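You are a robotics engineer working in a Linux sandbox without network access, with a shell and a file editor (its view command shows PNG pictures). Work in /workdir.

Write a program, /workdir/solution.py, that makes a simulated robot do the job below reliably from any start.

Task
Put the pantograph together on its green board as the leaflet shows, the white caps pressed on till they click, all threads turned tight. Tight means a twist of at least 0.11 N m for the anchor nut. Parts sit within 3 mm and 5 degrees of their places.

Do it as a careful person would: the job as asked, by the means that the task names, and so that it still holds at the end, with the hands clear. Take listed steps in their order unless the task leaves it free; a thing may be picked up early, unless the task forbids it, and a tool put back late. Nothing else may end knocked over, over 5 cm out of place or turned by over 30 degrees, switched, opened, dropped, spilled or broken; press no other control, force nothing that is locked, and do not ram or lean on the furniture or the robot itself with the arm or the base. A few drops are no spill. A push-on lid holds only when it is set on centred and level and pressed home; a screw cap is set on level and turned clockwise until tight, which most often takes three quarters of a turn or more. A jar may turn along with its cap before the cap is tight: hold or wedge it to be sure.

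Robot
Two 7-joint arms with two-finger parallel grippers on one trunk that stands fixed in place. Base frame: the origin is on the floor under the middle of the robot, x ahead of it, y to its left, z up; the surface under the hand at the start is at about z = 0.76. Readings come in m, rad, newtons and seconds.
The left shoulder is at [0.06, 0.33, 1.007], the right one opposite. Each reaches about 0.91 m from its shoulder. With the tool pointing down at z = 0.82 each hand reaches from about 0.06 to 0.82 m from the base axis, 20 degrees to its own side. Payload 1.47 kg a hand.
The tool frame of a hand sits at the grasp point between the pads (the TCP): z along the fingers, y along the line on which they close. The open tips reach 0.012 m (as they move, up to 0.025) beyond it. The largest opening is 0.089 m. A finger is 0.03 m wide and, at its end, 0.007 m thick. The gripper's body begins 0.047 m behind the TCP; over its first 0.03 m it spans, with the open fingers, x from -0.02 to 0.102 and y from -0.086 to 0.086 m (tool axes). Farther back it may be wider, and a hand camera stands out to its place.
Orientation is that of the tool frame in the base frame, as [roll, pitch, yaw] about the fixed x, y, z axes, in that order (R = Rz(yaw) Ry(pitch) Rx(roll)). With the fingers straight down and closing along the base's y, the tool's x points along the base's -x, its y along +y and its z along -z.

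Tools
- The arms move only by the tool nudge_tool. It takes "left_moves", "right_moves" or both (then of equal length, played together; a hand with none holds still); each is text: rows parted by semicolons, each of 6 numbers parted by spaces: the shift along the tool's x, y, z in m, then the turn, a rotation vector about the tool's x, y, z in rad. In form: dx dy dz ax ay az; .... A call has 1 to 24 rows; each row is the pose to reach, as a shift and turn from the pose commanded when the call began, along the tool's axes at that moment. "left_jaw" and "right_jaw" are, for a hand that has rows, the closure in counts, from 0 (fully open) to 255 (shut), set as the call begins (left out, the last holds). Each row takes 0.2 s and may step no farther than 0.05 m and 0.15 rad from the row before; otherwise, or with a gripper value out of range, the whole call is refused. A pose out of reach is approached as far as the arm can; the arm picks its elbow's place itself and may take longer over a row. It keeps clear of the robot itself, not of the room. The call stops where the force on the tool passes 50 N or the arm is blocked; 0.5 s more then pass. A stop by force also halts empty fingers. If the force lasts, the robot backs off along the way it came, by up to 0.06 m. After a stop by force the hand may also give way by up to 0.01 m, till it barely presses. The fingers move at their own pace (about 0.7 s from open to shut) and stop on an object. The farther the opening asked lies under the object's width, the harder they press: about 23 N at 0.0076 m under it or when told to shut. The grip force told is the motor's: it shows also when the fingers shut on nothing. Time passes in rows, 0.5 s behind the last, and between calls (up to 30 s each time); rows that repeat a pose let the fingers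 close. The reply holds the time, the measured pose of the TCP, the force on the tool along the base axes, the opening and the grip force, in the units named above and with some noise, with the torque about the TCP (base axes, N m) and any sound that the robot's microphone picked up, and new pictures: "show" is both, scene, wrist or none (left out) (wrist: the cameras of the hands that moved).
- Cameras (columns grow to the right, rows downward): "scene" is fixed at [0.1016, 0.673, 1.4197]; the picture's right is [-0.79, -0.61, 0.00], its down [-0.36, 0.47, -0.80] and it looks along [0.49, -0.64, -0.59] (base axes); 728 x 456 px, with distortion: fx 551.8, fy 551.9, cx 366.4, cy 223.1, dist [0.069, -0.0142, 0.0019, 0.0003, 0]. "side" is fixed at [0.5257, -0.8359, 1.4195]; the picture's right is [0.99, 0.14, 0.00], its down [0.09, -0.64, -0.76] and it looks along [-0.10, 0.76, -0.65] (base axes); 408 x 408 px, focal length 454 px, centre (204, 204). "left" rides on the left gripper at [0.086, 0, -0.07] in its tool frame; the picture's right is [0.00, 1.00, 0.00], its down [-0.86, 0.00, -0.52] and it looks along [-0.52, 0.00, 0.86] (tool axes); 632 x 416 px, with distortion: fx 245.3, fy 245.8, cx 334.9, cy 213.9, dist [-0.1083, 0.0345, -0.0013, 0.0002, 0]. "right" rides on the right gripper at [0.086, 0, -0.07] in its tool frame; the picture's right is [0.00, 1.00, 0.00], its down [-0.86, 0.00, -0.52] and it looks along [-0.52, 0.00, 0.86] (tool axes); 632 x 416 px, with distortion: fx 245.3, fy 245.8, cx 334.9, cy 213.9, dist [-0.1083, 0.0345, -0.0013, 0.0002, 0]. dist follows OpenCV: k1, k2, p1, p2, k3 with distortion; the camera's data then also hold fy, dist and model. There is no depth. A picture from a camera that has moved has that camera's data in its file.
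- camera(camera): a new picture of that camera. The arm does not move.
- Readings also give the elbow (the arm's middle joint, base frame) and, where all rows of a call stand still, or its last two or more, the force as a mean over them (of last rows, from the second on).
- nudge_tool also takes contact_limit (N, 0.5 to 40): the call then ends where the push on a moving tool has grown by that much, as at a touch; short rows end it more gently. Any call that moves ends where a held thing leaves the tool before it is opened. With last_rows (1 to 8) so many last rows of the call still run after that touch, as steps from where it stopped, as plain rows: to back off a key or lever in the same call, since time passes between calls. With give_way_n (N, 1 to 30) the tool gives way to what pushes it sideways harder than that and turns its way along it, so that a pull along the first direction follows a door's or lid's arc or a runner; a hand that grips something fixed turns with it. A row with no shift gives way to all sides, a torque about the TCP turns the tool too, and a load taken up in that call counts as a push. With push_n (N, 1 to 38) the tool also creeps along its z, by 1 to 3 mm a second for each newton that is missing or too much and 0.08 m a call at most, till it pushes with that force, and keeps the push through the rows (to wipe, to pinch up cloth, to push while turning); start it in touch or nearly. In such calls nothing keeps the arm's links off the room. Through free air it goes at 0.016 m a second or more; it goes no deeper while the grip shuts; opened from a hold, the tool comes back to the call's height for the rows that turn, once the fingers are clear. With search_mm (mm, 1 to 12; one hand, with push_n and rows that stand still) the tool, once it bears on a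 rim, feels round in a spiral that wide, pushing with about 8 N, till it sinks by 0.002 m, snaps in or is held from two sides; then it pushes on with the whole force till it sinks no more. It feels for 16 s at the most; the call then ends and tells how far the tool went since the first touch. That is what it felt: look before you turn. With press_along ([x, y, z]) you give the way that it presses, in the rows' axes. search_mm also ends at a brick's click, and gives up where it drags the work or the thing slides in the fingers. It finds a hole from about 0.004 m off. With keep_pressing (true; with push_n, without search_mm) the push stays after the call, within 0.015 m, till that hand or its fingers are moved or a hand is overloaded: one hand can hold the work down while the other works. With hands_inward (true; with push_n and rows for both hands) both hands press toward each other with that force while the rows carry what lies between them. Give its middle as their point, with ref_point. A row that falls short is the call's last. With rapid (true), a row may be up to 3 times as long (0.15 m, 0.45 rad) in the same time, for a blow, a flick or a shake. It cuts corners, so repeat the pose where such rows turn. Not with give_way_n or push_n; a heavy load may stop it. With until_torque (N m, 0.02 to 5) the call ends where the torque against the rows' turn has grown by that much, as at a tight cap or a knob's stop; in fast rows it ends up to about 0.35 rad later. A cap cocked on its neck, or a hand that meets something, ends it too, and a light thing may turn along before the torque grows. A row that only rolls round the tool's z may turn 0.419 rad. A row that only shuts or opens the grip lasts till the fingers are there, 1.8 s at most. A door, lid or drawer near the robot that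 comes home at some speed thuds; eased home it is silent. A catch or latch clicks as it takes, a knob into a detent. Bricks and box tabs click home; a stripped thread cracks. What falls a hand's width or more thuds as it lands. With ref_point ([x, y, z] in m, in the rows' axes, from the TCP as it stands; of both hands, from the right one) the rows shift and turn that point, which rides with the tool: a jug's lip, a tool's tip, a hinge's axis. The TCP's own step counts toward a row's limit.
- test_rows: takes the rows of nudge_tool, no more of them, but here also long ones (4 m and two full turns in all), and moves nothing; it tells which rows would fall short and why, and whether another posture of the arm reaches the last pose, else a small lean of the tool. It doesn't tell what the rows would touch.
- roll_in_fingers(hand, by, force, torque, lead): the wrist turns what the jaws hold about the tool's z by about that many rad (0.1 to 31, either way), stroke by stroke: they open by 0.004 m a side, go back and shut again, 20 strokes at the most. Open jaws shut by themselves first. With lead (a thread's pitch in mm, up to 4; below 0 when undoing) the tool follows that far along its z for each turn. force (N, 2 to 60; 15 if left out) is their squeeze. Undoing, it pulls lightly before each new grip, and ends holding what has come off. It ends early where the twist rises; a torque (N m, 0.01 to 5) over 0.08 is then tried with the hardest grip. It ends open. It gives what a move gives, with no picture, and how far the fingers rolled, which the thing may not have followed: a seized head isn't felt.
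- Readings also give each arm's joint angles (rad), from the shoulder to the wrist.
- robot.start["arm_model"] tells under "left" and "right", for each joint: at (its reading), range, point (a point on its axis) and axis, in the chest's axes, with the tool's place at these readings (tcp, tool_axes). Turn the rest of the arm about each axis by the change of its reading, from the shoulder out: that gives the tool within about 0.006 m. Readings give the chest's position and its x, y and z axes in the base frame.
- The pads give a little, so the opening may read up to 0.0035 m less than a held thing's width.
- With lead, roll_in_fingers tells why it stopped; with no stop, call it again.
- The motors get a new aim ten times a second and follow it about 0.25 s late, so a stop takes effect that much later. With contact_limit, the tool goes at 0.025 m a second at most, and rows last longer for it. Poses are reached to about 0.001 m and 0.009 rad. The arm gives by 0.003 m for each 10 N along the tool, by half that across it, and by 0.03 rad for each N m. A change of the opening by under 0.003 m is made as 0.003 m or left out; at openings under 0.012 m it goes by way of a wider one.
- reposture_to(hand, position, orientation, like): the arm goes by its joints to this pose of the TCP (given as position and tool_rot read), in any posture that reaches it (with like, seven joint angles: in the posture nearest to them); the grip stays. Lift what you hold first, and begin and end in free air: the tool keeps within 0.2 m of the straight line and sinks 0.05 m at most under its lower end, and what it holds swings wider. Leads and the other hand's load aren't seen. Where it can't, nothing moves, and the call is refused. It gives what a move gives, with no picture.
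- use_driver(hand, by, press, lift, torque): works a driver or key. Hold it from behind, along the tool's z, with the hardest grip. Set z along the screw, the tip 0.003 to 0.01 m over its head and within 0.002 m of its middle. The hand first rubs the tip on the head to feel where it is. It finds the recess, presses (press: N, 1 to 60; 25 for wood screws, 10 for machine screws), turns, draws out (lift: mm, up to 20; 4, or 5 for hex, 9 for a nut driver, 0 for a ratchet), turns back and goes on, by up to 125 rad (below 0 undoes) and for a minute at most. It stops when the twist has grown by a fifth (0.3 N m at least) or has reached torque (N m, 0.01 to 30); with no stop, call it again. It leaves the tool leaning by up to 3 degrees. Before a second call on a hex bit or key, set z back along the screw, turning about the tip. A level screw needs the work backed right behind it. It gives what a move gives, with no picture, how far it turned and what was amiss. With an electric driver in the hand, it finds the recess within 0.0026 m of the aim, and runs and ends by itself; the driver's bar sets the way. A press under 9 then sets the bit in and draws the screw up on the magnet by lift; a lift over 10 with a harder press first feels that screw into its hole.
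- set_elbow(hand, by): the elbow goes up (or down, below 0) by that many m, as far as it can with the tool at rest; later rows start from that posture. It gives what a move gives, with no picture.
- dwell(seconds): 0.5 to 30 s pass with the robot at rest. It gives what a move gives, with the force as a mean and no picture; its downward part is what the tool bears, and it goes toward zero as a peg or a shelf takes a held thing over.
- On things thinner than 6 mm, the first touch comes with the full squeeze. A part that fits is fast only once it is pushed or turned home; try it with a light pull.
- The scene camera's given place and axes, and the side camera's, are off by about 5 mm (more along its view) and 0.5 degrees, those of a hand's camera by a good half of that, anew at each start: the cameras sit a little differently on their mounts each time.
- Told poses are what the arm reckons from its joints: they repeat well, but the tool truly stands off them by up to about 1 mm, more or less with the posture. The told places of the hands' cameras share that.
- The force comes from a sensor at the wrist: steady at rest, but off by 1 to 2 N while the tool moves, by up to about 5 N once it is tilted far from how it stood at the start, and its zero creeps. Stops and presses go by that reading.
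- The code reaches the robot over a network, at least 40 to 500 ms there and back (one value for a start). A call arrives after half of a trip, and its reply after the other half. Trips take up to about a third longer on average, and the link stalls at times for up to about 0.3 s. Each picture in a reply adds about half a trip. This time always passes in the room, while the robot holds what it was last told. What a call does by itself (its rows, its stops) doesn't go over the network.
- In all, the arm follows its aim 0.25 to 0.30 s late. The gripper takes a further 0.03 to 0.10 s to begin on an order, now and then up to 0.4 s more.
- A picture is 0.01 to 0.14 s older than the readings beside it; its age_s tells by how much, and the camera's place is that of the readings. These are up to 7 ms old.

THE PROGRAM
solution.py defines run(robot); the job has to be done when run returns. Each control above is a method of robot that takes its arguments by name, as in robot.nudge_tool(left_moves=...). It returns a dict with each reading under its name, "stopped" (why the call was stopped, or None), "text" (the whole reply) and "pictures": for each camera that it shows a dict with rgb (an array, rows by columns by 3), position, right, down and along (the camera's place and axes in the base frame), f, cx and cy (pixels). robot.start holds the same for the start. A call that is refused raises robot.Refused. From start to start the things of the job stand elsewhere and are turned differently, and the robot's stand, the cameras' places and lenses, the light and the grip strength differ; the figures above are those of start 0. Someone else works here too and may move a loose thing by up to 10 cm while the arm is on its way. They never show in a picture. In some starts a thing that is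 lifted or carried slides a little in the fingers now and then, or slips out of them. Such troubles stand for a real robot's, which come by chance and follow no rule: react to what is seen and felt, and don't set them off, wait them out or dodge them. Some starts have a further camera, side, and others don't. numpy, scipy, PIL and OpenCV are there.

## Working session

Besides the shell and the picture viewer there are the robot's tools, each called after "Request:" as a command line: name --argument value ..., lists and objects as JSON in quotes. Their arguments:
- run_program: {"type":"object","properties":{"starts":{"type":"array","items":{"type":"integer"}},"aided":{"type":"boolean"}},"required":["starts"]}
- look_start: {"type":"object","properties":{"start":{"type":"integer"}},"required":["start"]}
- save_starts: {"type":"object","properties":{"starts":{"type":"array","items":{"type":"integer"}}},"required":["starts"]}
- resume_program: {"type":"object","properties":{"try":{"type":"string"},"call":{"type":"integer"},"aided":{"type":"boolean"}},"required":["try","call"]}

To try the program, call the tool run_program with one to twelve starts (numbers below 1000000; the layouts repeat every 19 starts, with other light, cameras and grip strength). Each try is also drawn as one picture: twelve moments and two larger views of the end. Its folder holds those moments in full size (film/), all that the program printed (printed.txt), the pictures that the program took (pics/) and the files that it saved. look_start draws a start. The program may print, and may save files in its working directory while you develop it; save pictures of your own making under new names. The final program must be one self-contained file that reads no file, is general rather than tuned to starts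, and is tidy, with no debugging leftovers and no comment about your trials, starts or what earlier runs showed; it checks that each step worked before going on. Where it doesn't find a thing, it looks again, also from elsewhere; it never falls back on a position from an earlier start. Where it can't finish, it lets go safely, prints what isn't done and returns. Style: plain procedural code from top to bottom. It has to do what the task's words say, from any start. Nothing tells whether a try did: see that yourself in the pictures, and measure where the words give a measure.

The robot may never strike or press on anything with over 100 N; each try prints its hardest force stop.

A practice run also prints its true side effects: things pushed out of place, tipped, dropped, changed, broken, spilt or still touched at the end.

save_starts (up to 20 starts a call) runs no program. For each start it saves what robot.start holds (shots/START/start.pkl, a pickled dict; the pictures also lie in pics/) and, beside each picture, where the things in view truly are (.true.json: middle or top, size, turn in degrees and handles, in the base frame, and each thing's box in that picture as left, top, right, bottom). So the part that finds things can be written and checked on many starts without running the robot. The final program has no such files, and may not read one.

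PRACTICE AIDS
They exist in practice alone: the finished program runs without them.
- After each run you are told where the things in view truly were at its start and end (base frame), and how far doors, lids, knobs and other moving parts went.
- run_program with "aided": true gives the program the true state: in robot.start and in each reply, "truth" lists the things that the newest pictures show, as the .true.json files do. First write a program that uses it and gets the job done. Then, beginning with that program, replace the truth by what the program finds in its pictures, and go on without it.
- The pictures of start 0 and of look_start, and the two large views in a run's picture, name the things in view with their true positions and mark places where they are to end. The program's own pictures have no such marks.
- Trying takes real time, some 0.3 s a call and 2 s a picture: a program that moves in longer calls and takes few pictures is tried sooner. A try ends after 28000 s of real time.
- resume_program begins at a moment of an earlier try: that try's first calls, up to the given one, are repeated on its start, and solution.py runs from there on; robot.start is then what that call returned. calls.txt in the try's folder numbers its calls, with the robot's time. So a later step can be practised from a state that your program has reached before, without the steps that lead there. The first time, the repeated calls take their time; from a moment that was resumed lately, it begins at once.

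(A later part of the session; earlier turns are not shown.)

```bash
cd /workdir; cat src/60_relief.py src/65_survey.py
```

```text
# ---------------------------------------------------------------- what stands in the way

CELL = 2 * MM
MAP_HALF = np.array([0.36, 0.64])
MARGINS = np.array([2, 4, 8, 14]) * MM
OVER_PARTS = TABLE_Z + 0.04
# The palm, the camera, the box behind the palm and the wrist, in the tool frame.
HAND_BOXES = [((-0.03, 0.03), (-0.047, 0.047), (-0.12, -0.047)), ((0.06, 0.103), (-0.02, 0.02), (-0.1, -0.047)),
              ((-0.062, -0.03), (-0.03, 0.03), (-0.13, -0.085)), ((-0.05, 0.05), (-0.058, 0.058), (-0.31, -0.12))]


def cells(points):
    """The indices of points in a height map."""
    index = ((points[..., :2] - STATE["home"][:2] + MAP_HALF) / CELL).round().astype(int)
    return tuple(np.moveaxis(np.clip(index, 0, (2 * MAP_HALF / CELL).round().astype(int) - 1), -1, 0))


def grow(image, radius):
    return cv2.dilate(image.astype(np.float32), disc(radius / CELL).astype(np.uint8))


def wider_than(mask, radius):
    return grow(grow(~mask, radius) == 0, radius) > 0


def lattice(box, spacing):
    """Points all over the faces of a box."""
    sides = [np.linspace(low, high, int((high - low) / spacing) + 2) for low, high in box]
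    points = np.stack(np.meshgrid(*sides), -1).reshape(-1, 3)
    return points[(points[:, :, None] == np.array(box)).any((1, 2))]


@lru_cache
def surface(kind):
    """Points all over a part, in its own frame."""
    if kind in ARM_HALF:
        return lattice([(-half, half) for half in ARM_HALF[kind]], 1.8 * MM)
    pieces = []
    for low, high, radius in {**SHAPES, **POSTS}[kind]:
        points = lattice([(-radius, radius), (-radius, radius), (low, high)], 1.2 * MM)
        points[:, :2] *= np.minimum(1, radius / (length(points[:, :2]) + 1e-9))[:, None]
        pieces.append(points)
    return np.concatenate(pieces)


def stamp(heights, kind, pose):
    points = pose[0] + surface(kind) @ pose[1].T
    np.maximum.at(heights, cells(points), points[:, 2])


def over_board(points, margin):
    return (np.abs(on_board(points)[..., :2]) < BOARD_HALF + margin).all(-1)


def map_table(views):
    """Map the heights of the table, its mats and the things on it that aren't part of the job."""
    grid = plane_grid(STATE["home"], MAP_HALF - 1e-6, TABLE_Z + 3 * MM, CELL)
    bare = [sum(colour_map(view, name) for name in ("mat", "yellow", "lattice")) for view in views]
    ground = over_board(grid, 4 * MM)
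    for view, image in zip(views, bare):
        value, in_sight = seen_at(view, image, grid)
        ground |= in_sight & (value > 0.6)
    labels = ndimage.label(ground)[0]
    ground &= (np.bincount(labels.ravel()) > 0.02 / CELL ** 2)[labels]
    # What isn't ground is floor if it lies before the table or beside it, and a thing if it lies further on.
    table = ndimage.minimum_filter1d(np.maximum.accumulate(ground, 0), 31, axis=1)
    things = table & ~ground
    heights = np.zeros(ground.shape, np.float32)
    around = table & (grow(wider_than(things, 3 * MM), 0.04) > 0)
    for height in np.array([0, 10, 22, 36, 50]) * MM:
        points = grid[around] + UP * height
        for view, image in zip(views, bare):
            value, in_sight = seen_at(view, image + colour_map(view, "board"), points)
            rays = points - view["place"]
            behind = cells(points - rays * (height / rays[:, 2:]))
            points = points[~(in_sight & ((ground[behind] & (value > 0.6)) | ~table[behind]))]
        heights[cells(points)] = height + 0.015
    parts = np.zeros_like(heights)
    for part in STATE["loose"]:
        stamp(parts, part["kind"], part["pose"])
    foreign = (grow(parts, 5 * MM) == 0) & ~over_board(grid, 6 * MM)
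    heights *= wider_than((heights > 0) & foreign, 2 * MM)
    # A wide thing may be as tall as a leaning card that hides that much of the table.
    depth = ndimage.distance_transform_edt(things) * CELL
    heights = np.maximum(heights, np.minimum(0.02 + 2.75 * depth, 0.3) * wider_than(things & foreign, 0.022))
    mats = np.zeros(ground.shape, np.uint8)
    blue = colour_votes(views, "mat", grid + UP * 3 * MM) > 0.4
    for outline in cv2.findContours(blue.astype(np.uint8), cv2.RETR_EXTERNAL, cv2.CHAIN_APPROX_SIMPLE)[0]:
        if cv2.contourArea(outline) > 0.004 / CELL ** 2:
            cv2.fillConvexPoly(mats, cv2.convexHull(outline), 1)
    STATE["table"] = TABLE_Z + np.maximum(heights, MAT_THICK * mats).astype(np.float32)


def relief(without=None):
    """The heights of everything, and the same widened by each of the margins."""
    heights = STATE["table"].copy()
    heights[cells(board_point(plane_grid([0, 0], BOARD_HALF, 0, MM)))] = LEVELS[2]
    for name in POSTS:
        stamp(heights, name, (board_point(SPOTS[name]), np.eye(3)))
    for step in STATE["done"]:
        stamp(heights, STEPS[step][0], seat(step))
    for part in STATE["loose"]:
        if part is not without:
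            stamp(heights, part["kind"], part["pose"])
    return [heights] + [grow(heights, margin) for margin in MARGINS]


@lru_cache
def hand_points(*widths):
    """Points on the fingers at these openings, and on the rest of the hand and the wrist."""
    boxes = [finger_boxes(width) for width in widths]
    fingers = [lattice(box, 5 * MM) for each in boxes for box in each[:3] + each[4:7]]
    body = [lattice(box, 0.02) for box in HAND_BOXES + boxes[-1][3::4]]
    return np.concatenate(fingers), np.concatenate(body)


def lift_needed(heights, places, axes, points):
    """By how much each of these tool poses has to rise for its points to be over the heights."""
    points = places[:, None] + points @ axes.transpose(0, 2, 1)
    return (heights[cells(points)] - points[..., 2]).max(1)


def travel(hand, place, axes, width=None, tries=3, **options):
    """Rise, cross over all that is in the way, and come down on a pose. What is tall stands at the
    far side of the table, so the way may bend towards the robot."""
    make_room(hand)
    held, wide = STATE["held"], relief()[-1]
    fingers, body = hand_points(round(max(opening(hand), width or 0), 2))
    if held:
        fingers = np.r_[fingers, held["grip"][0] + surface(held["kind"])[::7] @ held["grip"][1].T]
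    poses = [STATE["aim"][hand][:2]] + path_to(hand, place, axes, 0.025 if held else 0.035)
    places, frames = (np.array(column) for column in zip(*poses))
    bend = np.minimum(np.sin(np.linspace(0, np.pi, len(poses))) * 1.5, 1)[:, None] * [-1, 0, 0]
    ways = []
    for back in (0, 0.06, 0.12):
        way = places + back * bend
        lifts = np.maximum(lift_needed(np.maximum(wide, OVER_PARTS), way, frames, fingers),
                           lift_needed(wide, way, frames, body))
        level = (way[:, 2] + lifts).max() + 8 * MM
        ways.append((np.maximum(level - places[:, 2], 0).mean() + 0.4 * back, np.maximum(way, UP * level - [9, 9, 0])))
    way = min(ways, key=lambda entry: entry[0])[1]
    corners = [poses[0], (way[0], frames[0]), *zip(way, frames), (way[-1], axes), poses[-1]]
    rows = [(a + (b - a) * share, frame) for (a, _), (b, frame) in zip(corners, corners[1:])
            for count in [int(length(b - a) / 0.036) + 1] for share in np.arange(1, count + 1) / count]
    try:
        return follow(hand, rows, width, **options)
    except Shortfall:
        if tries == 1:
            STATE["shunned"].append((hand, place, axes))
            raise
        return travel(hand, place, axes, width, tries - 1, **options)


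def look_from(hand, place, axes, width=None):
    travel(hand, place, axes, width, settle=3, show="wrist")
    return last_view(hand)


def park(hand):
    place = np.array([0.32, 0.45 if hand == "left" else -0.45, 1.0])
    if length(tool_pose(hand)[0] - place) > 0.03:
        travel(hand, place, tool_axes(outward(hand, place)))


def make_room(hand):
    """One hand works at a time; the other waits at its own side."""
    if STATE["working"] != hand:
        park(STATE["working"])
        STATE["working"] = hand


# ---------------------------------------------------------------- looking round

def begin(robot):
    start = robot.start
    STATE.clear()
    STATE.update(robot=robot, reply=start, working="left", held=None, done=[], loose=[], shunned=[], clicks=0,
                 aim={}, tare={}, arm={}, mount={}, tint={})
    for hand in HANDS:
        STATE["arm"][hand] = read_arm(start, hand)
        STATE["mount"][hand] = np.zeros(6)
        forget_aim(hand)
        tare(hand)


def find_board():
    """A rough pose of the board from the first pictures, or else from the hands held over the table."""
    views = [make_view(picture, name if name in HANDS else None)
             for name, picture in STATE["reply"]["pictures"].items()]
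    try:
        spot_board(views)
    except Setback:
        for hand, side in zip(HANDS, (1, -1)):
            move(hand, np.array([0.45, 0.2 * side, 1.05]), tool_axes(0, 0.5))
            views.append(look(hand))
        spot_board(views)
    STATE["home"] = STATE["board"][0]
    STATE["table"] = np.full((2 * MAP_HALF / CELL).round().astype(int), TABLE_Z, np.float32)


def calibrate(hand):
    """Measure how the camera sits on the hand, from views of the board all round."""
    for _ in range(3):
        origin = STATE["board"][0]
        heading = outward(hand, origin)
        near = origin - flat(heading) * max(0.04, length((origin - shoulder(hand))[:2]) - 0.6)
        views = []
        STATE["mount"][hand] = np.zeros(6)
        for roll, lean, ahead, aside, height in ((-2.2, 0.0, 0, 0.1, 0.15), (-1.5, 0.25, 0, -0.08, 0.11),
                                                 (-0.7, 0.1, -0.03, 0.1, 0.13), (0.0, 0.45, -0.02, -0.1, 0.09),
                                                 (0.0, 0.15, -0.02, 0, 0.2), (0.7, 0.3, -0.03, 0.08, 0.11),
                                                 (1.5, 0.0, 0, -0.1, 0.1), (2.2, 0.2, 0, 0.08, 0.14)):
            place = near + [0, aside, height] + ahead * flat(heading)
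            views.append(look_from(hand, place, tool_axes(heading, lean) @ turn(UP * roll), FULL_OPENING))
        spot_board(views)
        orient_board(views)
        share, _ = fit_board(views, (12, 9, 6, 4, 3, 2, 2), mount=True)
        note('calibrated', hand, share, STATE["mount"][hand] * 1000, STATE["board"][0])  #D
        if share > 0.72:
            return measure_tint(views)
    raise Setback(f"the {hand} camera does not agree with the board")


def sweep(hand, shift):
    """Views from above of this hand's half of the table."""
    side, views = (1 if hand == "left" else -1), []
    for ahead, aside, height, roll in ((-0.08, 0.07, 0.22, 0.0), (0.07, 0.07, 0.22, 0.0), (0.1, 0.23, 0.2, -0.3),
                                       (0.01, 0.2, 0.27, 0.2), (-0.1, 0.23, 0.21, 0.0), (-0.1, 0.38, 0.21, 0.5),
                                       (0.0, 0.34, 0.26, -0.2), (0.1, 0.37, 0.2, 0.3)):
        eye = STATE["home"] + [ahead, aside * side, height - BOARD_THICK] + shift
        axes = tool_axes(outward(hand, eye) + roll, 0.45)
        place = eye - axes @ CAMERA_AT
        inward = flat(outward(hand, place)) * np.sign(0.45 - length(place - shoulder(hand)))
        for place in place + np.arange(0, 0.15, 0.02)[:, None] * inward:
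            if posture(hand, place, axes) is not None:
                views.append(look_from(hand, place, axes, FULL_OPENING))
                break
    return views


def is_taken(point):
    """Whether a post of the board or a part that is already fitted stands here."""
    names = [*POSTS] + [name for step in STATE["done"] for name in STEPS[step][1]]
    return any(length((on_board(point) - SPOTS[name])[:2]) < 13 * MM for name in names)


def survey():
    """Find the board, the loose parts and all that stands in the way; each time from other places."""
    STATE["surveys"] = STATE.get("surveys", -1) + 1
    shift = 0.025 * flat(2.4 * STATE["surveys"]) * (STATE["surveys"] > 0) - [0.02 * (STATE["surveys"] > 0), 0, 0]
    order = sorted(HANDS, key=lambda hand: hand != STATE["working"])
    views = {hand: sweep(hand, shift) for hand in order}
    every = views["left"] + views["right"]
    spot_board(every)
    orient_board(every)
    share, _ = fit_board(views[order[1]], (10, 7, 5, 3, 2))
    note('survey board', share, STATE["board"][0])  #D
    if share < 0.5:
        raise Setback("the board is not where the views put it")
    loose = spot_arms(every, STATE["home"], [0.26, 0.52])
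    for hand, side in zip(HANDS, (1, -1)):
        for colour in ("grey", "red", "yellow"):
            for middle in spot_blobs(views[hand], colour, STATE["home"] + [0, 0.25 * side, 0], [0.24, 0.28]):
                if not is_taken(middle):
                    loose.append(identify(colour, middle, views[hand]))
    STATE["loose"] = []
    for part in sorted(loose, key=lambda part: -part["score"]):
        wanted = sum(STEPS[step][0] == part["kind"] for step in STEPS if step not in STATE["done"])
        alike = [other for other in STATE["loose"] if other["kind"] == part["kind"]]
        if part["score"] > 0.75 and len(alike) < wanted and all(
                length(other["pose"][0] - part["pose"][0]) > 12 * MM for other in STATE["loose"]):
            STATE["loose"].append(part)
        if part["kind"]: note('  found', part["kind"], part["pose"][0], part["score"], np.degrees(tilt_of(part["pose"])), any(p is part for p in STATE["loose"]))  #D
    map_table(every)
    keep('survey', dict(loose=list(STATE["loose"]), table=STATE["table"], board=STATE["board"]))  #D


def close_look(hand, target, roll, nearest):
    """A view of a target from as near as the hand can safely get, or None. The roll tells from which side."""
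    wide = relief()[-1]
    points = np.concatenate(hand_points(0.04))
    for distance, lean, dip in product(nearest + np.arange(0, 0.13, 0.02), (0, 0.2, 0.4, 0.6, -0.2), (0.3, 0)):
        axes = tool_axes(outward(hand, target), lean) @ turn(UP * roll)
        dipped = axes @ turn([0, -dip, 0])
        place = target - distance * axes @ CAMERA_AXES[2] - dipped @ CAMERA_AT
        if (lift_needed(np.maximum(wide, OVER_PARTS), place[None], dipped[None], points)[0] < -9 * MM
                and posture(hand, place, dipped) is not None and not is_shunned(hand, place[None], dipped[None])[0]):
            return look_from(hand, place, dipped, 0.04)
    return None


def close_views(target, rolls, nearest, hand=None):
    hand = hand or min(HANDS, key=lambda hand: length(target - shoulder(hand)) - 0.05 * (hand == STATE["working"]))
    if reading(hand, "joint angles")[6] * STATE["arm"][hand]["axes"][0][2] < 0:
        rolls = rolls[::-1]
    views = [view for roll in rolls if (view := close_look(hand, target, roll, nearest))]
    if len(views) < 2:
        raise Setback("there is no way to look closely at a part")
    return views


def inspect(part):
    """Take a part's pose afresh from close by."""
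    kind, middle = part["kind"], part["pose"][0]
    if kind in ARM_HALF:
        views = close_views(middle, (-1.3, 0, 1.3), 0.17)
        pose, score = settle_arm(kind, part["pose"], views)
        sure = score > 0.5
    else:
        views = close_views(middle, (-1.6, 0, 1.6), 0.09)
        found = identify(body_colour(kind), middle, views)
        score, sure = found["score"], found["kind"] == kind and found["score"] > 0.8
        pose = right_way_round(kind, found["pose"], views) if sure else None
    note('inspect', kind, score, sure and pose[0], sure and np.degrees(tilt_of(pose)), [length(v["place"] - middle) for v in views])  #D
    if not sure:
        raise Setback(f"a {kind} is not where it was seen")
    if kind in SHAPES and abs(pose[1][2, 2]) > np.cos(0.12):
        pose = fit_pose(kind, (pose[0], upright(UP) * [1, *[np.sign(pose[1][2, 2])] * 2]), views,
                        [2 * MM] * 3 + [1e-4] * 3)[0]
        bottom = pose[0][2] - depth_below(kind, pose[1][:, 2])
        gap = min(LEVELS - bottom, key=abs)
        note('   level', gap * 1000)  #D
        pose = pose[0] + UP * gap * (abs(gap) < 2 * MM), pose[1]
    part["pose"] = pose
```

```bash
cd /workdir; cat src/70_plan.py src/80_handle.py src/90_run.py
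```

```text
# ---------------------------------------------------------------- choosing a grip

SLACK = 11 * MM
HOVER = 0.04
SPINS = np.array([turn(UP * angle) for angle in np.arange(24) * np.pi / 12])
HALF_TURN = SPINS[[0, 12]]
# How far above its seat the fingers may have to leave a part, which then drops in.
DROP = {"holder": 8 * MM, "ring": 3 * MM}


def on_edge(kind, pose):
    return kind in ARM_HALF and abs(pose[1][2, 1]) > abs(pose[1][2, 2])


def grip_width(kind, pose):
    return 2 * (ARM_HALF[kind][1 + on_edge(kind, pose)] if kind in ARM_HALF else SHAPES[kind][0][2])


def grip_frames(kind, pose):
    """The frames of a part whose y is level, so that the fingers can close along it."""
    x, _, z = pose[1].T
    if kind in ARM_HALF:
        return turn(UP * bearing(x)) @ turn([0, -np.arcsin(x[2]), 0]) @ HALF_TURN
    frame = turn(UP * bearing(z)) @ turn([0, tilt_of(pose), 0])
    return SPINS @ frame if abs(z[2]) > 0.999 else frame @ HALF_TURN


@lru_cache
def holds(kind, width):
    """The ways to hold a part, as its pose in the tool frame, the firmest first."""
    is_arm = kind in ARM_HALF
    half = ARM_HALF[kind][2 - (width < 0.01)] if is_arm else SHAPES[kind][0][1]
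    reach = ARM_HALF[kind][0] if is_arm else 0
    ways = []
    for lean, aside, depth, along in product(np.radians(np.arange(-180, 180, 5)), np.array([0, -5, 5, -9.5, 9.5]) * MM,
                                             np.array([5.5, 4.5, 3, 2, 1, 0, -1]) * MM,
                                             np.array([0, -30, 30, -55, 55, -80, 80]) * MM):
        if abs(along) > 0.75 * reach or (is_arm and (aside or abs(lean) > 0.7)):
            continue
        # Towards its ends an arm lies on cleats, which the fingers must stay above.
        if abs(along) > 0.3 * reach and depth + 0.015 * abs(np.sin(lean)) > half:
            continue
        axes, middle = tool_axes(0, lean).T, np.array([aside, 0, tip_reach(width) - depth])
        line = middle + np.linspace(-half, half, 20)[:, None] * axes[:, 2]
        covered = np.mean((np.abs(line[:, 0]) < 0.0145) & (line[:, 2] < tip_reach(width) - 0.5 * MM))
        if covered >= 0.4:
            cost = 1.2 * (1 - covered) + 10 * abs(aside) + 5 * abs(along) + 25 * (5.5 * MM - depth)
            ways.append((cost, (middle - along * axes[:, 0], axes)))
    return sorted(ways, key=lambda way: way[0])


def is_shunned(hand, places, axes):
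    """Which of these tool poses are like one where this hand has been hindered before."""
    shunned = np.zeros(len(places), bool)
    for who, place, frame in STATE["shunned"]:
        shunned |= (who == hand) & (length((places - place)[:, :2]) < 0.02) & ((axes * frame).sum((1, 2)) > 2.85)
    return shunned


def best_stance(hand, choices, hold, width, maps, bound):
    """Of several poses of a part, the one where the hand holds it most at ease and with the most room.
    Returns its cost, the part's pose and the tool's, or None if there is none under the bound."""
    origins, frames, costs, drop = choices
    axes = frames @ hold[1].T
    places = origins - axes @ hold[0]
    lean = np.arccos(np.clip(-axes[:, 2, 2], -1, 1))
    stretch = length(places + UP * HOVER - 0.25 * axes[:, :, 2] - shoulder(hand))
    roll = wrap(bearing(np.cross(axes[:, :, 1], -UP)) - outward(hand, places))
    costs = costs + 1.2 * lean ** 2 + 0.03 * roll ** 2 + 8 * np.maximum(stretch - 0.69, 0) + is_shunned(hand, places, axes)
    keep = np.flatnonzero((lean < 1.06) & (stretch < 0.735) & (costs < bound))
    fingers, body = hand_points(width, width + SLACK)
    lift = np.maximum(lift_needed(maps[1], places[keep], axes[keep], fingers) + 0.7 * MM, 0)
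    keep, lift = keep[lift <= drop], lift[lift <= drop]
    places, axes = places[keep] + UP * lift[:, None], axes[keep]
    costs = costs[keep] + 50 * lift + sum(
        weight * (lift_needed(heights, places, axes, points) > margin) for heights, points, margin, weight in
        ((maps[2], fingers, 0, 0.3), (maps[3], fingers, 0, 0.1), (maps[3], body, -5 * MM, 99), (maps[4], body, -0.01, 0.4)))
    for index in np.argsort(costs)[:6]:
        if costs[index] < bound and all(posture(hand, places[index] + UP * height, axes[index]) is not None
                                        for height in (0.05, 0)):
            return costs[index], (origins[keep[index]], frames[keep[index]]), (places[index], axes[index])
    return None


def plan_carry(part, ends, hands, bound, straight=False):
    """The best way for one of these hands to take a part to one of these ends, or None."""
    kind, pose = part["kind"], part["pose"]
    frames, width, maps, best = grip_frames(kind, pose), grip_width(kind, pose), relief(without=part), None
    starts = np.tile(pose[0], (len(frames), 1)), frames, np.zeros(len(frames)), 0
    for (cost, hold), hand in product(holds(kind, width), hands):
        tilts = [-(choices[1][:, 2] @ hold[1][2]).min() for choices in (starts, ends)]
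        if min(tilts) < (0.9999 if straight else 0.48) or cost + 1.2 * sum(np.arccos(np.minimum(tilts, 1)) ** 2) > bound:
            continue
        end = best_stance(hand, ends, hold, width, maps, bound - cost)
        start = end and best_stance(hand, starts, hold, width, maps, bound - cost - end[0])
        if start:
            bound = cost + start[0] + end[0]
            best = {"hand": hand, "part": part, "hold": hold, "width": width, "frame": start[1][1],
                    "end": end[1], "end tool": end[2], "drop": compose(end[2], hold)[0][2] - end[1][0][2], "cost": bound}
    return best


def plan_fitting(step, part, bound):
    """A way to take a part straight to its seat. A tilted one is better stood up first, but the holder can't stand."""
    kind, pose = part["kind"], part["pose"]
    if on_edge(kind, pose) or (kind in SHAPES and kind != "holder" and tilt_of(pose) > 0.01):
        return None
    origin, frame = seat(step)
    frames = frame @ HALF_TURN if kind in ARM_HALF else SPINS
    ends = np.tile(origin, (len(frames), 1)), frames, np.zeros(len(frames)), DROP.get(kind, 0.5 * MM)
    return plan_carry(part, ends, HANDS, bound, straight=kind == "nut")


def free_spots(part, hands):
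    """A few poses on the mats and the board with room for this part, near it and in these hands' reach."""
    kind, heights = part["kind"], relief(without=part)[0]
    grid = plane_grid(STATE["home"], MAP_HALF - 1e-6, 0, CELL)
    for name in RECESSES:
        heights[length((grid - board_point(SPOTS[name]))[..., :2]) < RECESS_RADIUS] += MM
    room = sum(ndimage.distance_transform_edt(np.abs(heights - level) < 0.3 * MM) for level in LEVELS[1:]) * CELL
    points = (grid + UP * heights[..., None])[::4, ::4][room[::4, ::4] > 0.011]
    half = ARM_HALF[kind][0] - 0.008 if kind in ARM_HALF else 0.015 * (kind == "holder")
    radius = 0.008 if kind in ARM_HALF else SHAPES[kind][0][2]
    spots = []
    for spin in SPINS[:12] if half else SPINS[:1]:
        clear = room[cells(points[:, None] + np.linspace(-half, half, 15)[:, None] * spin[:, 0])].min(1) - radius
        costs = 25 * np.maximum(0.024 - clear, 0) + 0.5 * length(points - part["pose"][0]) + 99 * (clear < 4 * MM)
        for hand in hands:
            costs += 6 * np.maximum(np.abs(length((points - shoulder(hand))[:, :2]) - 0.51) - 0.14, 0)
        for _ in range(1 if half else 3):
            index = costs.argmin()
            spots.append((costs[index], points[index], spin))
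            costs[length(points - points[index]) < 0.03] = np.inf
    return [spot for spot in sorted(spots, key=lambda spot: spot[0])[:3] if spot[0] < 99]


def plan_set_down(step, part):
    """A way to stand a part up, or to bring it into the reach of the hand nearer its seat.
    A part on its head is laid on its side first; an arm on its edge is let go leaning."""
    kind, pose = part["kind"], part["pose"]
    nearer = min(HANDS, key=lambda hand: length(seat(step)[0] - shoulder(hand)))
    if on_edge(kind, pose):
        tilts = {(0.5, 0, 0): 0, (-0.5, 0, 0): 0}
    elif kind in ARM_HALF:
        tilts = {(0, 0, 0): 0}
    elif kind == "holder" or tilt_of(pose) > 2.2:
        tilts = {(0, np.pi / 2, 0): 0}
    else:
        tilts = {(0, 0, 0): 0, (0, 0.26, 0): 0.25, (0, -0.26, 0): 0.25}
        tilts.update({} if kind == "nut" else {(0, 0.44, 0): 0.5, (0, -0.44, 0): 0.5})
    plans = []
    for hand in HANDS:
        ends = []
        relay = hand != nearer and (tilt_of(pose) < 0.01 or kind in (*ARM_HALF, "holder") or kind == "nut")
        for (cost, point, spin), (tilt, extra) in product(free_spots(part, {hand, nearer} if relay else {hand}), tilts.items()):
            for frame in (spin @ HALF_TURN if kind in (*ARM_HALF, "holder") else SPINS[::2]) @ turn(tilt):
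                height = ARM_HALF[kind][2 - on_edge(kind, pose)] if kind in ARM_HALF else depth_below(kind, frame[:, 2])
                ends.append((point + UP * height, frame, cost + extra))
        if ends:
            plans.append(plan_carry(part, (*map(np.array, zip(*ends)), 9 * MM), [hand], 7))
    return min(filter(None, plans), key=lambda plan: plan["cost"], default=None)


# ---------------------------------------------------------------- handling a part

# How far above its seat a part is clear of what it goes on, and how far above it is safely on.
LEAD = {"foot": 9, "tracer": 9, "long": 22, "short": 22, "cap": 12, "nut": 15, "holder": 21, "ring": 19}
ENGAGED = {"foot": 3.2, "tracer": 3.2, "long": 3, "short": 3, "cap": 4, "nut": 7.5, "holder": 3, "ring": 5}
# Where to try next if a part doesn't go on: towards the camera, where sight is least sure, and sideways.
NUDGES = np.array([(0, 0), (0, 0), (1.3, 0), (-1.3, 0), (0, 1.2), (0, -1.2), (2.6, 0), (-2.6, 0)]) * MM
NUT_TORQUE = 0.18
NUT_PITCH_MM = 0.8


def tool_of(view):
    return view["tool"], view["tool_axes"]


def pick(plan):
    """Take a part as planned, after a last look, and note how it sits between the fingers."""
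    hand, part, width = plan["hand"], plan["part"], plan["width"]
    kind, pose = part["kind"], part["pose"]
    place, axes = compose((pose[0], plan["frame"]), invert(plan["hold"]))
    view = look_from(hand, place + UP * HOVER, axes, width + SLACK)
    tare(hand)
    spread = np.array([3 * MM, 3 * MM, 0.3 * MM, 0.002, 0.002, 0.05])
    seen, edges = fit_pose(kind, pose, [view], spread, reaches=(5, 4, 3, 2))
    note('hover', kind, (seen[0] - pose[0]) * 1000, edges)  #D
    if edges < 0.35 or length(seen[0] - pose[0]) > 4 * MM:
        raise Setback(f"a {kind} has moved")
    frame = turn(UP * turn_of(seen[1] @ pose[1].T)[2]) @ plan["frame"]
    place, axes = compose((seen[0], frame), invert(plan["hold"]))
    if feel_down(hand, place, axes, 5, step=5 * MM) and tool_pose(hand)[0][2] > place[2] + 1.5 * MM:
        STATE["shunned"].append((hand, place, axes))
        raise Setback(f"something is in the way beside a {kind}")
    hold_still(hand, 6, width=0, show="wrist")
    if abs(opening(hand) - width + MM) > 3.5 * MM:
        STATE["shunned"].append((hand, place, axes))
        hold_still(hand, 3, width + SLACK)
        raise Setback(f"the fingers did not close on a {kind}")
    view = last_view(hand)
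    held, edges = fit_pose(kind, seen, [view], spread * [1, 1, 0.5, 1, 1, 1])
    grip = compose(invert(tool_of(view)), held)
    note('gripped', kind, (grip[0] - plan["hold"][0]) * 1000, edges, opening(hand) * 1000, reading(hand, "gripper_force"))  #D
    STATE["loose"] = [other for other in STATE["loose"] if other is not part]
    STATE["held"] = {"kind": kind, "width": width, "grip": grip, "taken at": (place, axes)}
    if kind in ARM_HALF:
        stamp(STATE["table"], kind, (pose[0] - UP * 5 * MM, pose[1]))
    rise(hand, HOVER)


def check_grip(view):
    """Follow a part that has slid in the fingers."""
    held = STATE["held"]
    kind, grip = held["kind"], held["grip"]
    spread = [3 * MM, MM, MM, 0.005, 0.03, 0.02] if kind in ARM_HALF else [1.5 * MM, 0.3 * MM, MM, 0.002, 0.03, 0.002]
    pose, edges = fit_pose(kind, compose(tool_of(view), grip), [view], spread, view["tool_axes"], (5, 4, 3, 2))
    now = compose(invert(tool_of(view)), pose)
    note('   in hand', (now[0] - grip[0]) * 1000, turn_of(now[1] @ grip[1].T) * 1000, edges)  #D
    if edges > 0.35 and (kind in ARM_HALF or length(now[0] - grip[0]) > 0.6 * MM):
        held["grip"] = now


def release(hand):
    hold_still(hand, 4, STATE["held"]["width"] + SLACK)
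    STATE["held"] = None
    rise(hand, 0.03)


def put_down(hand, place, axes):
    """Lower what is held until it touches, let go, and tell where it was left."""
    travel(hand, place + UP * HOVER, axes, settle=2)
    tare(hand)
    move(hand, place + UP * 0.012, step=6 * MM, contact_limit=5)
    feel_down(hand, place - UP * 2 * MM, axes, 3)
    pose = compose(tool_pose(hand), STATE["held"]["grip"])
    release(hand)
    return pose


def over_seat(step, axes):
    """The tool's pose, with axes near these, that puts the held part on its seat."""
    (origin, frame), grip = seat(step), STATE["held"]["grip"]
    if STEPS[step][0] in ARM_HALF:
        axes = frame * np.sign((frame.T @ axes @ grip[1]).diagonal()) @ grip[1].T
    else:
        axes = turn(swing(axes @ grip[1][:, 2], UP)) @ axes
    return origin - axes @ grip[0], axes


def refit_board(views, reaches):
    before = STATE["board"]
    share, doubt = fit_board(views, reaches)
    note('   board', share, doubt * 1000, (STATE["board"][0] - before[0]) * 1000, turn_of(STATE["board"][1] @ before[1].T) * 1000)  #D
    if share < 0.45 or length(STATE["board"][0] - before[0]) > 6 * MM:
        STATE["board"] = before
        raise Setback("the board has moved")


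def put_on(step, plan):
    """Bring the held part over its seat by sight, and lower it until it is felt to be on."""
    hand, kind, axes = plan["hand"], STEPS[step][0], plan["end tool"][1]
    lead, engaged = UP * LEAD[kind] * MM, ENGAGED[kind] * MM + plan["drop"]
    place, axes = over_seat(step, axes)
    first = look_from(hand, place + lead + UP * 0.03, axes)
    refit_board([first], (8, 5, 3, 2))
    check_grip(first)
    for nudge in NUDGES:
        place, axes = over_seat(step, axes)
        move(hand, place + lead + UP * 2 * MM, axes, step=0.01, settle=3, show="wrist")
        tare(hand)
        view = last_view(hand)
        refit_board([first, view], (4, 3, 2))
        check_grip(view)
        place, axes = over_seat(step, axes)
        place = place + nudge @ [np.cross(axes[:, 1], -UP), axes[:, 1]]
        feel_down(hand, place - UP * 2 * MM, axes, 3)
        note('   touch', (tool_pose(hand)[0] - place) * 1000, reading(hand, "wrist_force") - STATE["tare"][hand])  #D
        if tool_pose(hand)[0][2] > place[2] + min(engaged, 2 * MM + plan["drop"]):
            hold_still(hand, 10, push_n=3.5, give_way_n=1, press_along=list(-axes[2]))
            note('   eased', (tool_pose(hand)[0] - place) * 1000, reading(hand, "wrist_force") - STATE["tare"][hand])  #D
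        if tool_pose(hand)[0][2] < place[2] + engaged:
            return
        rise(hand, place[2] + lead[2] + 8 * MM - tool_pose(hand)[0][2])
    raise Setback(f"the {kind} would not go on")


def press(hand, force):
    """Press down where the hand is, and tell whether a click was heard."""
    clicks, (place, axes) = STATE["clicks"], tool_pose(hand)
    feel_down(hand, place - UP * 0.018, axes, force, step=MM)
    note('   pressed', force, (tool_pose(hand)[0] - place) * 1000, STATE["clicks"] - clicks)  #D
    return STATE["clicks"] > clicks


def tighten(hand):
    """Turn the nut between the fingers until the twist has twice running risen to the torque."""
    STATE["held"], firm = None, 0
    for _ in range(9):
        reply = STATE["robot"].roll_in_fingers(hand=hand, by=12, lead=NUT_PITCH_MM, torque=NUT_TORQUE)
        STATE["reply"] = reply
        forget_aim(hand)
        note('   rolled', reply["stopped"], [l for l in reply["text"].split("\n") if l.startswith(("fingers", "strokes", "heard"))], tool_pose(hand)[0] * 1000, reading(hand, "joint angles")[6])  #D
        firm = firm + 1 if "twist" in (reply["stopped"] or "") else 0
        if firm == 2:
            break
    rise(hand, 0.03)
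    return firm == 2


def fit_part(step, plan):
    """Take a part to its seat and fasten it. Tells whether it is fast."""
    hand, kind, clicks = plan["hand"], STEPS[step][0], STATE["clicks"]
    pick(plan)
    put_on(step, plan)
    if kind == "nut":
        return tighten(hand)
    fast = kind != "cap" or STATE["clicks"] > clicks or press(hand, 20)
    release(hand)
    return fast


def fasten(step, plan, middle):
    """Press home a cap, or tighten a nut, that is on its pin already. Tells whether it is fast."""
    hand, axes = plan["hand"], plan["end tool"][1]
    if STEPS[step][0] == "nut":
        place = middle - axes @ plan["hold"][0]
        travel(hand, place + UP * HOVER, axes, plan["width"] + SLACK, settle=2)
        return not feel_down(hand, place, axes, 5, step=5 * MM) and tighten(hand)
    corner = [-0.012 * np.clip(axes[2, 0] / 0.08, -1, 1), 0, tip_reach(0)]
    place = middle + UP * SHAPES["cap"][0][1] - axes @ corner
    travel(hand, place + UP * 0.025, axes, 0, settle=3)
    touched = feel_down(hand, place - UP * 3 * MM, axes, 3)
    fast = touched and (press(hand, 26) or bool(STATE["reply"]["stopped"]))
    rise(hand, 0.03)
    return fast


def look_at_seat(step, hand):
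    """Where this step's part is, if it is on its spot, and whether it is right down on its seat."""
    kind = STEPS[step][0]
    STATE["done"].append(step)
    try:
        views = close_views(seat(step)[0], (-1.0, 0, 1.0), 0.15 if kind in ARM_HALF else 0.11, hand)
        refit_board(views, (5, 3, 2))
    finally:
        STATE["done"].pop()
    origin, frame = seat(step)
    floor = max(LEVELS[2], origin[2] - 8.5 * MM)
    fits = [fit_pose(kind, (origin + UP * lift * MM, frame), views, [2 * MM] * 3 + [0.05] * 3, floor=floor)
            for lift in (0, 4)]
    pose, edges = max(fits, key=lambda fit: fit[1])
    ends = np.array([[-1, 0, 0], [1, 0, 0]]) * (ARM_HOLES[kind][-1] if kind in ARM_HALF else 0)
    miss = pose[0] + ends @ pose[1].T - origin - ends @ frame.T
    colour = colour_votes(views, COLOUR_OF[kind], pose[0] + surface(kind)[::9] * 0.6 @ pose[1].T).mean()
    note('check', step, miss * 1000, np.degrees(tilt_of(pose)), edges, colour)  #D
    if edges < 0.45 or colour < 0.4 or length(miss[:, :2]).max() > 2.8 * MM:
        return None, False
    return pose[0], np.abs(miss[:, 2]).max() < 2 * MM and (kind in ARM_HALF or tilt_of(pose) < 0.09)


def recover():
    """After a setback, put back what is still held and get the hand into free air."""
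    hand, held = STATE["working"], STATE["held"]
    forget_aim(hand)
    if held and opening(hand) > 3 * MM:
        put_down(hand, *held["taken at"])
    STATE["held"] = None
    rise(hand, max(0.85 - tool_pose(hand)[0][2], 0))


# ---------------------------------------------------------------- the job

def next_part(kind):
    """The surest loose part of a kind, looked at from close by."""
    if not any(part["kind"] == kind for part in STATE["loose"]):
        survey()
    parts = [part for part in STATE["loose"] if part["kind"] == kind]
    if not parts:
        raise Setback(f"no {kind} is in sight")
    part = max(parts, key=lambda part: part["score"])
    inspect(part)
    return part


def carry_out(step):
    """Do one step of the leaflet, starting afresh after a setback. Tells whether it is done."""
    kind, fitting, fast, upset = STEPS[step][0], None, False, False
    for _ in range(16):
        try:
            if upset:
                recover()
                survey()
                upset = False
            if fitting:
                middle, seated = look_at_seat(step, fitting["hand"])
                if seated and (fast or kind not in ("cap", "nut")):
                    return True
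                if middle is not None and kind in ("cap", "nut"):
                    fast = fasten(step, fitting, middle)
                    continue
                if fast:
                    survey()
                fitting, fast = None, False
            part = next_part(kind)
            plan = plan_fitting(step, part, 4)
            if plan:
                note('PLAN', step, plan["hand"], plan["cost"], plan["hold"][0] * 1000, np.degrees(np.arcsin(plan["end tool"][1][2, 0])), np.degrees(bearing(plan["end tool"][1][:, 0])), plan["drop"] * 1000, STATE["reply"]["time_s"])  #D
                fitting = plan
                fast = fit_part(step, plan)
                continue
            plan = plan_set_down(step, part)
            if not plan:
                part["score"] -= 1
                print(f"{step}: there is no way to take the {kind} as it lies")
                continue
            note('SET DOWN', step, plan["hand"], plan["cost"], plan["hold"][0] * 1000, np.degrees(np.arcsin(plan["end tool"][1][2, 0])), plan["end"][0], np.degrees(tilt_of(plan["end"])), plan["drop"] * 1000)  #D
            pick(plan)
            pose = put_down(plan["hand"], *compose(plan["end"], invert(plan["hold"])))
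            STATE["loose"].append({"kind": kind, "pose": pose, "score": 9})
        except (Setback, STATE["robot"].Refused) as setback:
            print(f"{step}: {setback}")
            upset = True
    return False


def run(robot):
    begin(robot)
    try:
        find_board()
        for hand in ("right", "left"):
            calibrate(hand)
        for step in STEPS:
            if not carry_out(step):
                break
            STATE["done"].append(step)
    except (Setback, robot.Refused) as setback:
        print(setback)
    for action in (recover, lambda: park(STATE["working"])):
        try:
            action()
        except (Setback, robot.Refused) as setback:
            print(setback)
    left = [step for step in STEPS if step not in STATE["done"]]
    print(f"Not done: {', '.join(left)}." if left else "The pantograph is put together.")
```

```bash
cd /workdir; grep -v "^  found\|^arm " runs/025_start25/printed.txt | head -120; ls runs/025_start25; head -c 1500 runs/025_start25/calls.txt
```

```text
calibrated right 0.88 [4.3 2.0 -2.3 -2.6 -1.1 -1.2] [0.533 0.022 0.772] #8
calibrated left 0.86 [1.5 -2.2 1.7 1.2 -4.8 -2.1] [0.534 0.023 0.772] #16
survey board 0.73 [0.533 0.022 0.772] #29
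inspect foot 0.94 [0.565 -0.225 0.774] 1.55 [0.13 0.13 0.13] #32
   level -0.83 #32
PLAN foot left right 0.65 [0.0 0.0 23.9] 0.00 45.00 0.00 172.80 #32
hover foot [-0.9 -0.1 -0.1] 0.69 #33
gripped foot [0.5 0.3 0.9] 0.45 21.70 28.2 #34
   board 0.90 0.06 [-0.8 1.0 0.3] [-0.1 -0.6 3.3] #35
   in hand [-2.0 -0.2 1.5] [0.4 -20.7 0.0] 0.69 #35
   board 0.59 0.06 [0.1 -0.1 0.0] [-1.6 -0.5 1.2] #36
   in hand [-0.2 -0.0 0.4] [0.2 -1.4 0.0] 0.60 #36
   touch [0.4 -5.8 3.0] [-0.1 0.0 0.5] #36
   eased [0.4 -5.7 3.0] [-0.2 -0.4 2.6] #36
foot left: the right hand fell short of a pose
survey board 0.57 [0.534 0.022 0.772] #48
foot left: the right hand fell short of a pose
survey board 0.75 [0.534 0.023 0.772] #63
foot left: the right hand fell short of a pose
survey board 0.71 [0.534 0.023 0.772] #78
   board 0.86 0.06 [-0.9 -0.5 0.2] [-0.8 -1.5 -0.6] #81
check foot left [[0.6 -0.3 0.9] [0.6 -0.3 0.9]] 4.76 0.48 0.81 #81
inspect foot 0.96 [0.444 -0.207 0.774] 1.83 [0.15 0.15 0.13] #84
   level -0.71 #84
PLAN foot top right 0.75 [0.0 0.0 22.9] 0.00 165.00 0.33 522.60 #84
hover foot [-0.5 -0.3 -0.2] 0.71 #85
gripped foot [-0.1 0.0 0.7] 0.56 22.00 28.1 #86
   board 0.88 0.13 [0.3 -0.1 -0.1] [-0.9 0.5 -0.5] #87
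   in hand [-1.7 0.0 1.2] [0.0 -37.5 0.0] 0.62 #87
   board 0.82 0.11 [-0.0 0.0 -0.0] [0.3 -0.6 0.6] #88
   in hand [-0.2 -0.1 0.6] [-0.3 13.8 -0.0] 0.51 #88
   touch [0.1 -0.1 1.9] [0.4 -0.1 0.1] #88
foot top: the right hand fell short of a pose
survey board 0.60 [0.534 0.023 0.772] #100
   board 0.79 0.07 [-0.7 -0.5 -0.1] [-2.0 2.7 -0.7] #103
check foot top [[-0.4 0.8 1.7] [-0.4 0.8 1.7]] 5.69 0.37 0.85 #103
survey board 0.73 [0.534 0.022 0.772] #117
inspect foot 0.92 [0.621 -0.366 0.773] 1.33 [0.13 0.13 0.13] #120
   level -0.49 #120
SET DOWN foot top right 0.32 [0.0 0.0 19.4] 0.00 [0.54 -0.1 0.779] 0.00 0.00 #120
hover foot [-0.1 0.0 -0.2] 0.57 #121
gripped foot [-0.2 0.3 1.1] 0.44 21.70 28.2 #122
inspect foot 0.86 [0.539 -0.1 0.779] 1.59 [0.13 0.11 0.13] #125
   level -0.05 #125
SET DOWN foot top right 0.18 [0.0 0.0 19.4] 0.00 [0.54 -0.1 0.779] 0.00 0.00 #125
hover foot [-0.4 0.2 -0.2] 0.72 #126
gripped foot [-0.3 0.2 0.9] 0.43 21.70 28.1 #127
inspect foot 0.90 [0.54 -0.099 0.78] 1.63 [0.13 0.11 0.13] #130
   level -0.16 #130
SET DOWN foot top right 0.18 [0.0 0.0 19.4] 0.00 [0.54 -0.1 0.779] 0.00 0.00 #130
hover foot [-0.3 -0.2 -0.2] 0.65 #131
gripped foot [-0.2 0.1 0.6] 0.44 21.70 28.1 #132
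inspect foot 0.87 [0.54 -0.1 0.779] 1.58 [0.13 0.11 0.13] #135
   level -0.12 #135
SET DOWN foot top right 0.18 [0.0 0.0 19.4] 0.00 [0.54 -0.1 0.779] 0.00 0.00 #135
hover foot [-0.4 0.1 -0.1] 0.68 #136
gripped foot [0.2 -0.0 1.4] 0.44 22.00 27.9 #137
inspect foot 0.88 [0.54 -0.099 0.779] 1.12 [0.13 0.11 0.13] #140
   level -0.22 #140
SET DOWN foot top right 0.18 [0.0 0.0 19.4] 0.00 [0.54 -0.1 0.779] 0.00 0.00 #140
hover foot [-0.4 -0.1 -0.2] 0.70 #141
gripped foot [-0.0 0.3 0.4] 0.46 21.70 27.8 #142
inspect foot 0.88 [0.54 -0.1 0.779] 1.14 [0.13 0.11 0.13] #145
   level -0.16 #145
SET DOWN foot top right 0.18 [0.0 0.0 19.4] 0.00 [0.54 -0.1 0.779] 0.00 0.00 #145
hover foot [-0.5 0.0 -0.2] 0.68 #146
gripped foot [-0.185 0.265 0.765] 0.46 21.70 28.2 #147
inspect foot 0.92 [0.54 -0.099 0.78] 1.14 [0.13 0.11 0.13] #150
   level -0.51 #150
SET DOWN foot top right 0.18 [0.0 0.0 19.4] 0.00 [0.54 -0.1 0.779] 0.00 0.00 #150
hover foot [-0.6 -0.1 -0.1] 0.68 #151
gripped foot [0.8 0.3 0.5] 0.41 22.00 28.3 #152
inspect foot 0.86 [0.54 -0.099 0.779] 1.78 [0.13 0.11 0.13] #155
   level -0.06 #155
SET DOWN foot top right 0.18 [0.0 0.0 19.4] 0.00 [0.54 -0.1 0.779] 0.00 0.00 #155
hover foot [-0.5 -0.0 -0.1] 0.70 #156
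gripped foot [0.2 0.1 0.3] 0.46 22.00 28.3 #157
inspect foot 0.89 [0.541 -0.099 0.78] 1.71 [0.13 0.11 0.13] #160
   level -0.29 #160
SET DOWN foot top right 0.18 [0.0 0.0 19.4] 0.00 [0.54 -0.1 0.779] 0.00 0.00 #160
hover foot [-0.8 -0.2 -0.1] 0.66 #161
gripped foot [0.8 -0.0 1.1] 0.42 21.70 27.9 #162
inspect foot 0.85 [0.541 -0.099 0.779] 1.32 [0.13 0.11 0.13] #165
   level -0.27 #165
SET DOWN foot top right 0.18 [0.0 0.0 19.4] 0.00 [0.54 -0.1 0.779] 0.00 0.00 #165
hover foot [-0.6 -0.1 -0.2] 0.70 #166
gripped foot [-0.3 0.2 0.5] 0.46 21.70 27.7 #167
inspect foot 0.86 [0.54 -0.099 0.779] 1.43 [0.13 0.11 0.13] #170
   level -0.17 #170
SET DOWN foot top right 0.18 [0.0 0.0 19.4] 0.00 [0.54 -0.1 0.779] 0.00 0.00 #170
hover foot [-0.6 -0.0 -0.2] 0.69 #171
gripped foot [0.5 0.3 0.4] 0.44 22.00 27.8 #172
inspect foot 0.86 [0.541 -0.099 0.779] 1.89 [0.13 0.11 0.13] #175
   level 0.14 #175
SET DOWN foot top right 0.18 [0.0 0.0 19.4] 0.00 [0.54 -0.1 0.779] 0.00 0.00 #175
hover foot [-0.3 0.0 -0.2] 0.72 #176
gripped foot [-0.304 0.023 0.826] 0.47 21.70 27.7 #177
inspect foot 0.88 [0.54 -0.099 0.78] 2.35 [0.13 0.11 0.13] #180
   level -0.09 #180
SET DOWN foot top right 0.18 [0.0 0.0 19.4] 0.00 [0.54 -0.1 0.779] 0.00 0.00 #180
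hover foot [-0.6 -0.2 -0.1] 0.67 #181
gripped foot [-0.535 0.321 0.785] 0.46 21.70 28.0 #182
inspect foot 0.89 [0.541 -0.1 0.78] 1.78 [0.13 0.11 0.13] #185
   level -0.27 #185
SET DOWN foot top right 0.18 [0.0 0.0 19.4] 0.00 [0.54 -0.1 0.779] 0.00 0.00 #185
hover foot [-0.2 -0.1 -0.1] 0.68 #186
gripped foot [-0.1 0.0 0.5] 0.44 22.00 27.7 #187
Not done: foot top, foot right, foot tracer, arm 1, arm 2, arm 3, arm 4, cap left, cap top, cap right, cap tracer, nut, holder, ring.
cpu 659 sim 1523.4 pictures 187
calls.txt
film
film.png
log.pkl
pics
printed.txt
solution.py
1 5.7 s nudge_tool
2 8.1 s nudge_tool
3 12.7 s nudge_tool
4 16.4 s nudge_tool
5 20.0 s nudge_tool
6 23.6 s nudge_tool
7 27.0 s nudge_tool
8 30.6 s nudge_tool
9 34.4 s nudge_tool
10 38.1 s nudge_tool
11 43.9 s nudge_tool
12 48.4 s nudge_tool
13 52.0 s nudge_tool
14 55.6 s nudge_tool
15 59.2 s nudge_tool
16 62.7 s nudge_tool
17 66.3 s nudge_tool
18 70.1 s nudge_tool
19 73.7 s nudge_tool
20 79.7 s nudge_tool
21 80.9 s nudge_tool
22 83.9 s nudge_tool
23 87.3 s nudge_tool
24 90.6 s nudge_tool
25 94.2 s nudge_tool
26 97.8 s nudge_tool
27 101.0 s nudge_tool
28 104.9 s nudge_tool
29 110.1 s nudge_tool
30 113.5 s nudge_tool
31 117.1 s nudge_tool
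32 120.9 s nudge_tool
33 124.3 s nudge_tool
34 127.7 s nudge_tool
35 163.1 s nudge_tool
36 168.0 s nudge_tool
37 172.8 s nudge_tool
38 180.9 s nudge_tool
39 183.9 s nudge_tool
40 186.1 s nudge_tool
41 188.3 s nudge_tool
42 192.2 s nudge_tool
43 194.4 s nudge_tool
44 197.0 s nudge_tool
45 199.8 s nudge_tool
46 201.7 s nudge_tool
47 203.3 s nudge_tool
48 204.8 s nudge_tool
49 206.4 s nudge_tool
50 208.0 s nudge_tool
51 209.5 s nudge_tool
52 213.1 s nudge_tool
53 216.1 s nudge_tool
54 219.5 s nudge_tool
55 222.9 s nudge_tool
56 226.5 s nudge_tool
57 229.9 s nudge_tool
58 233.2 s nudge_tool
59 236.8 s nudge_tool
60 241.0 s nudge_tool
61 244.2 s nudge_tool
62 247.9 s nudge_tool
63 251.7 s nudge_tool
64 254.9 s nudge_tool
65 288.3 s nudge_tool
66 293.9 s nudge_tool
67 295.0 s nudge_tool
68 297.6 s nudge_tool
69 299.2 s nudge_tool
70 300.8 s nudge_to
```

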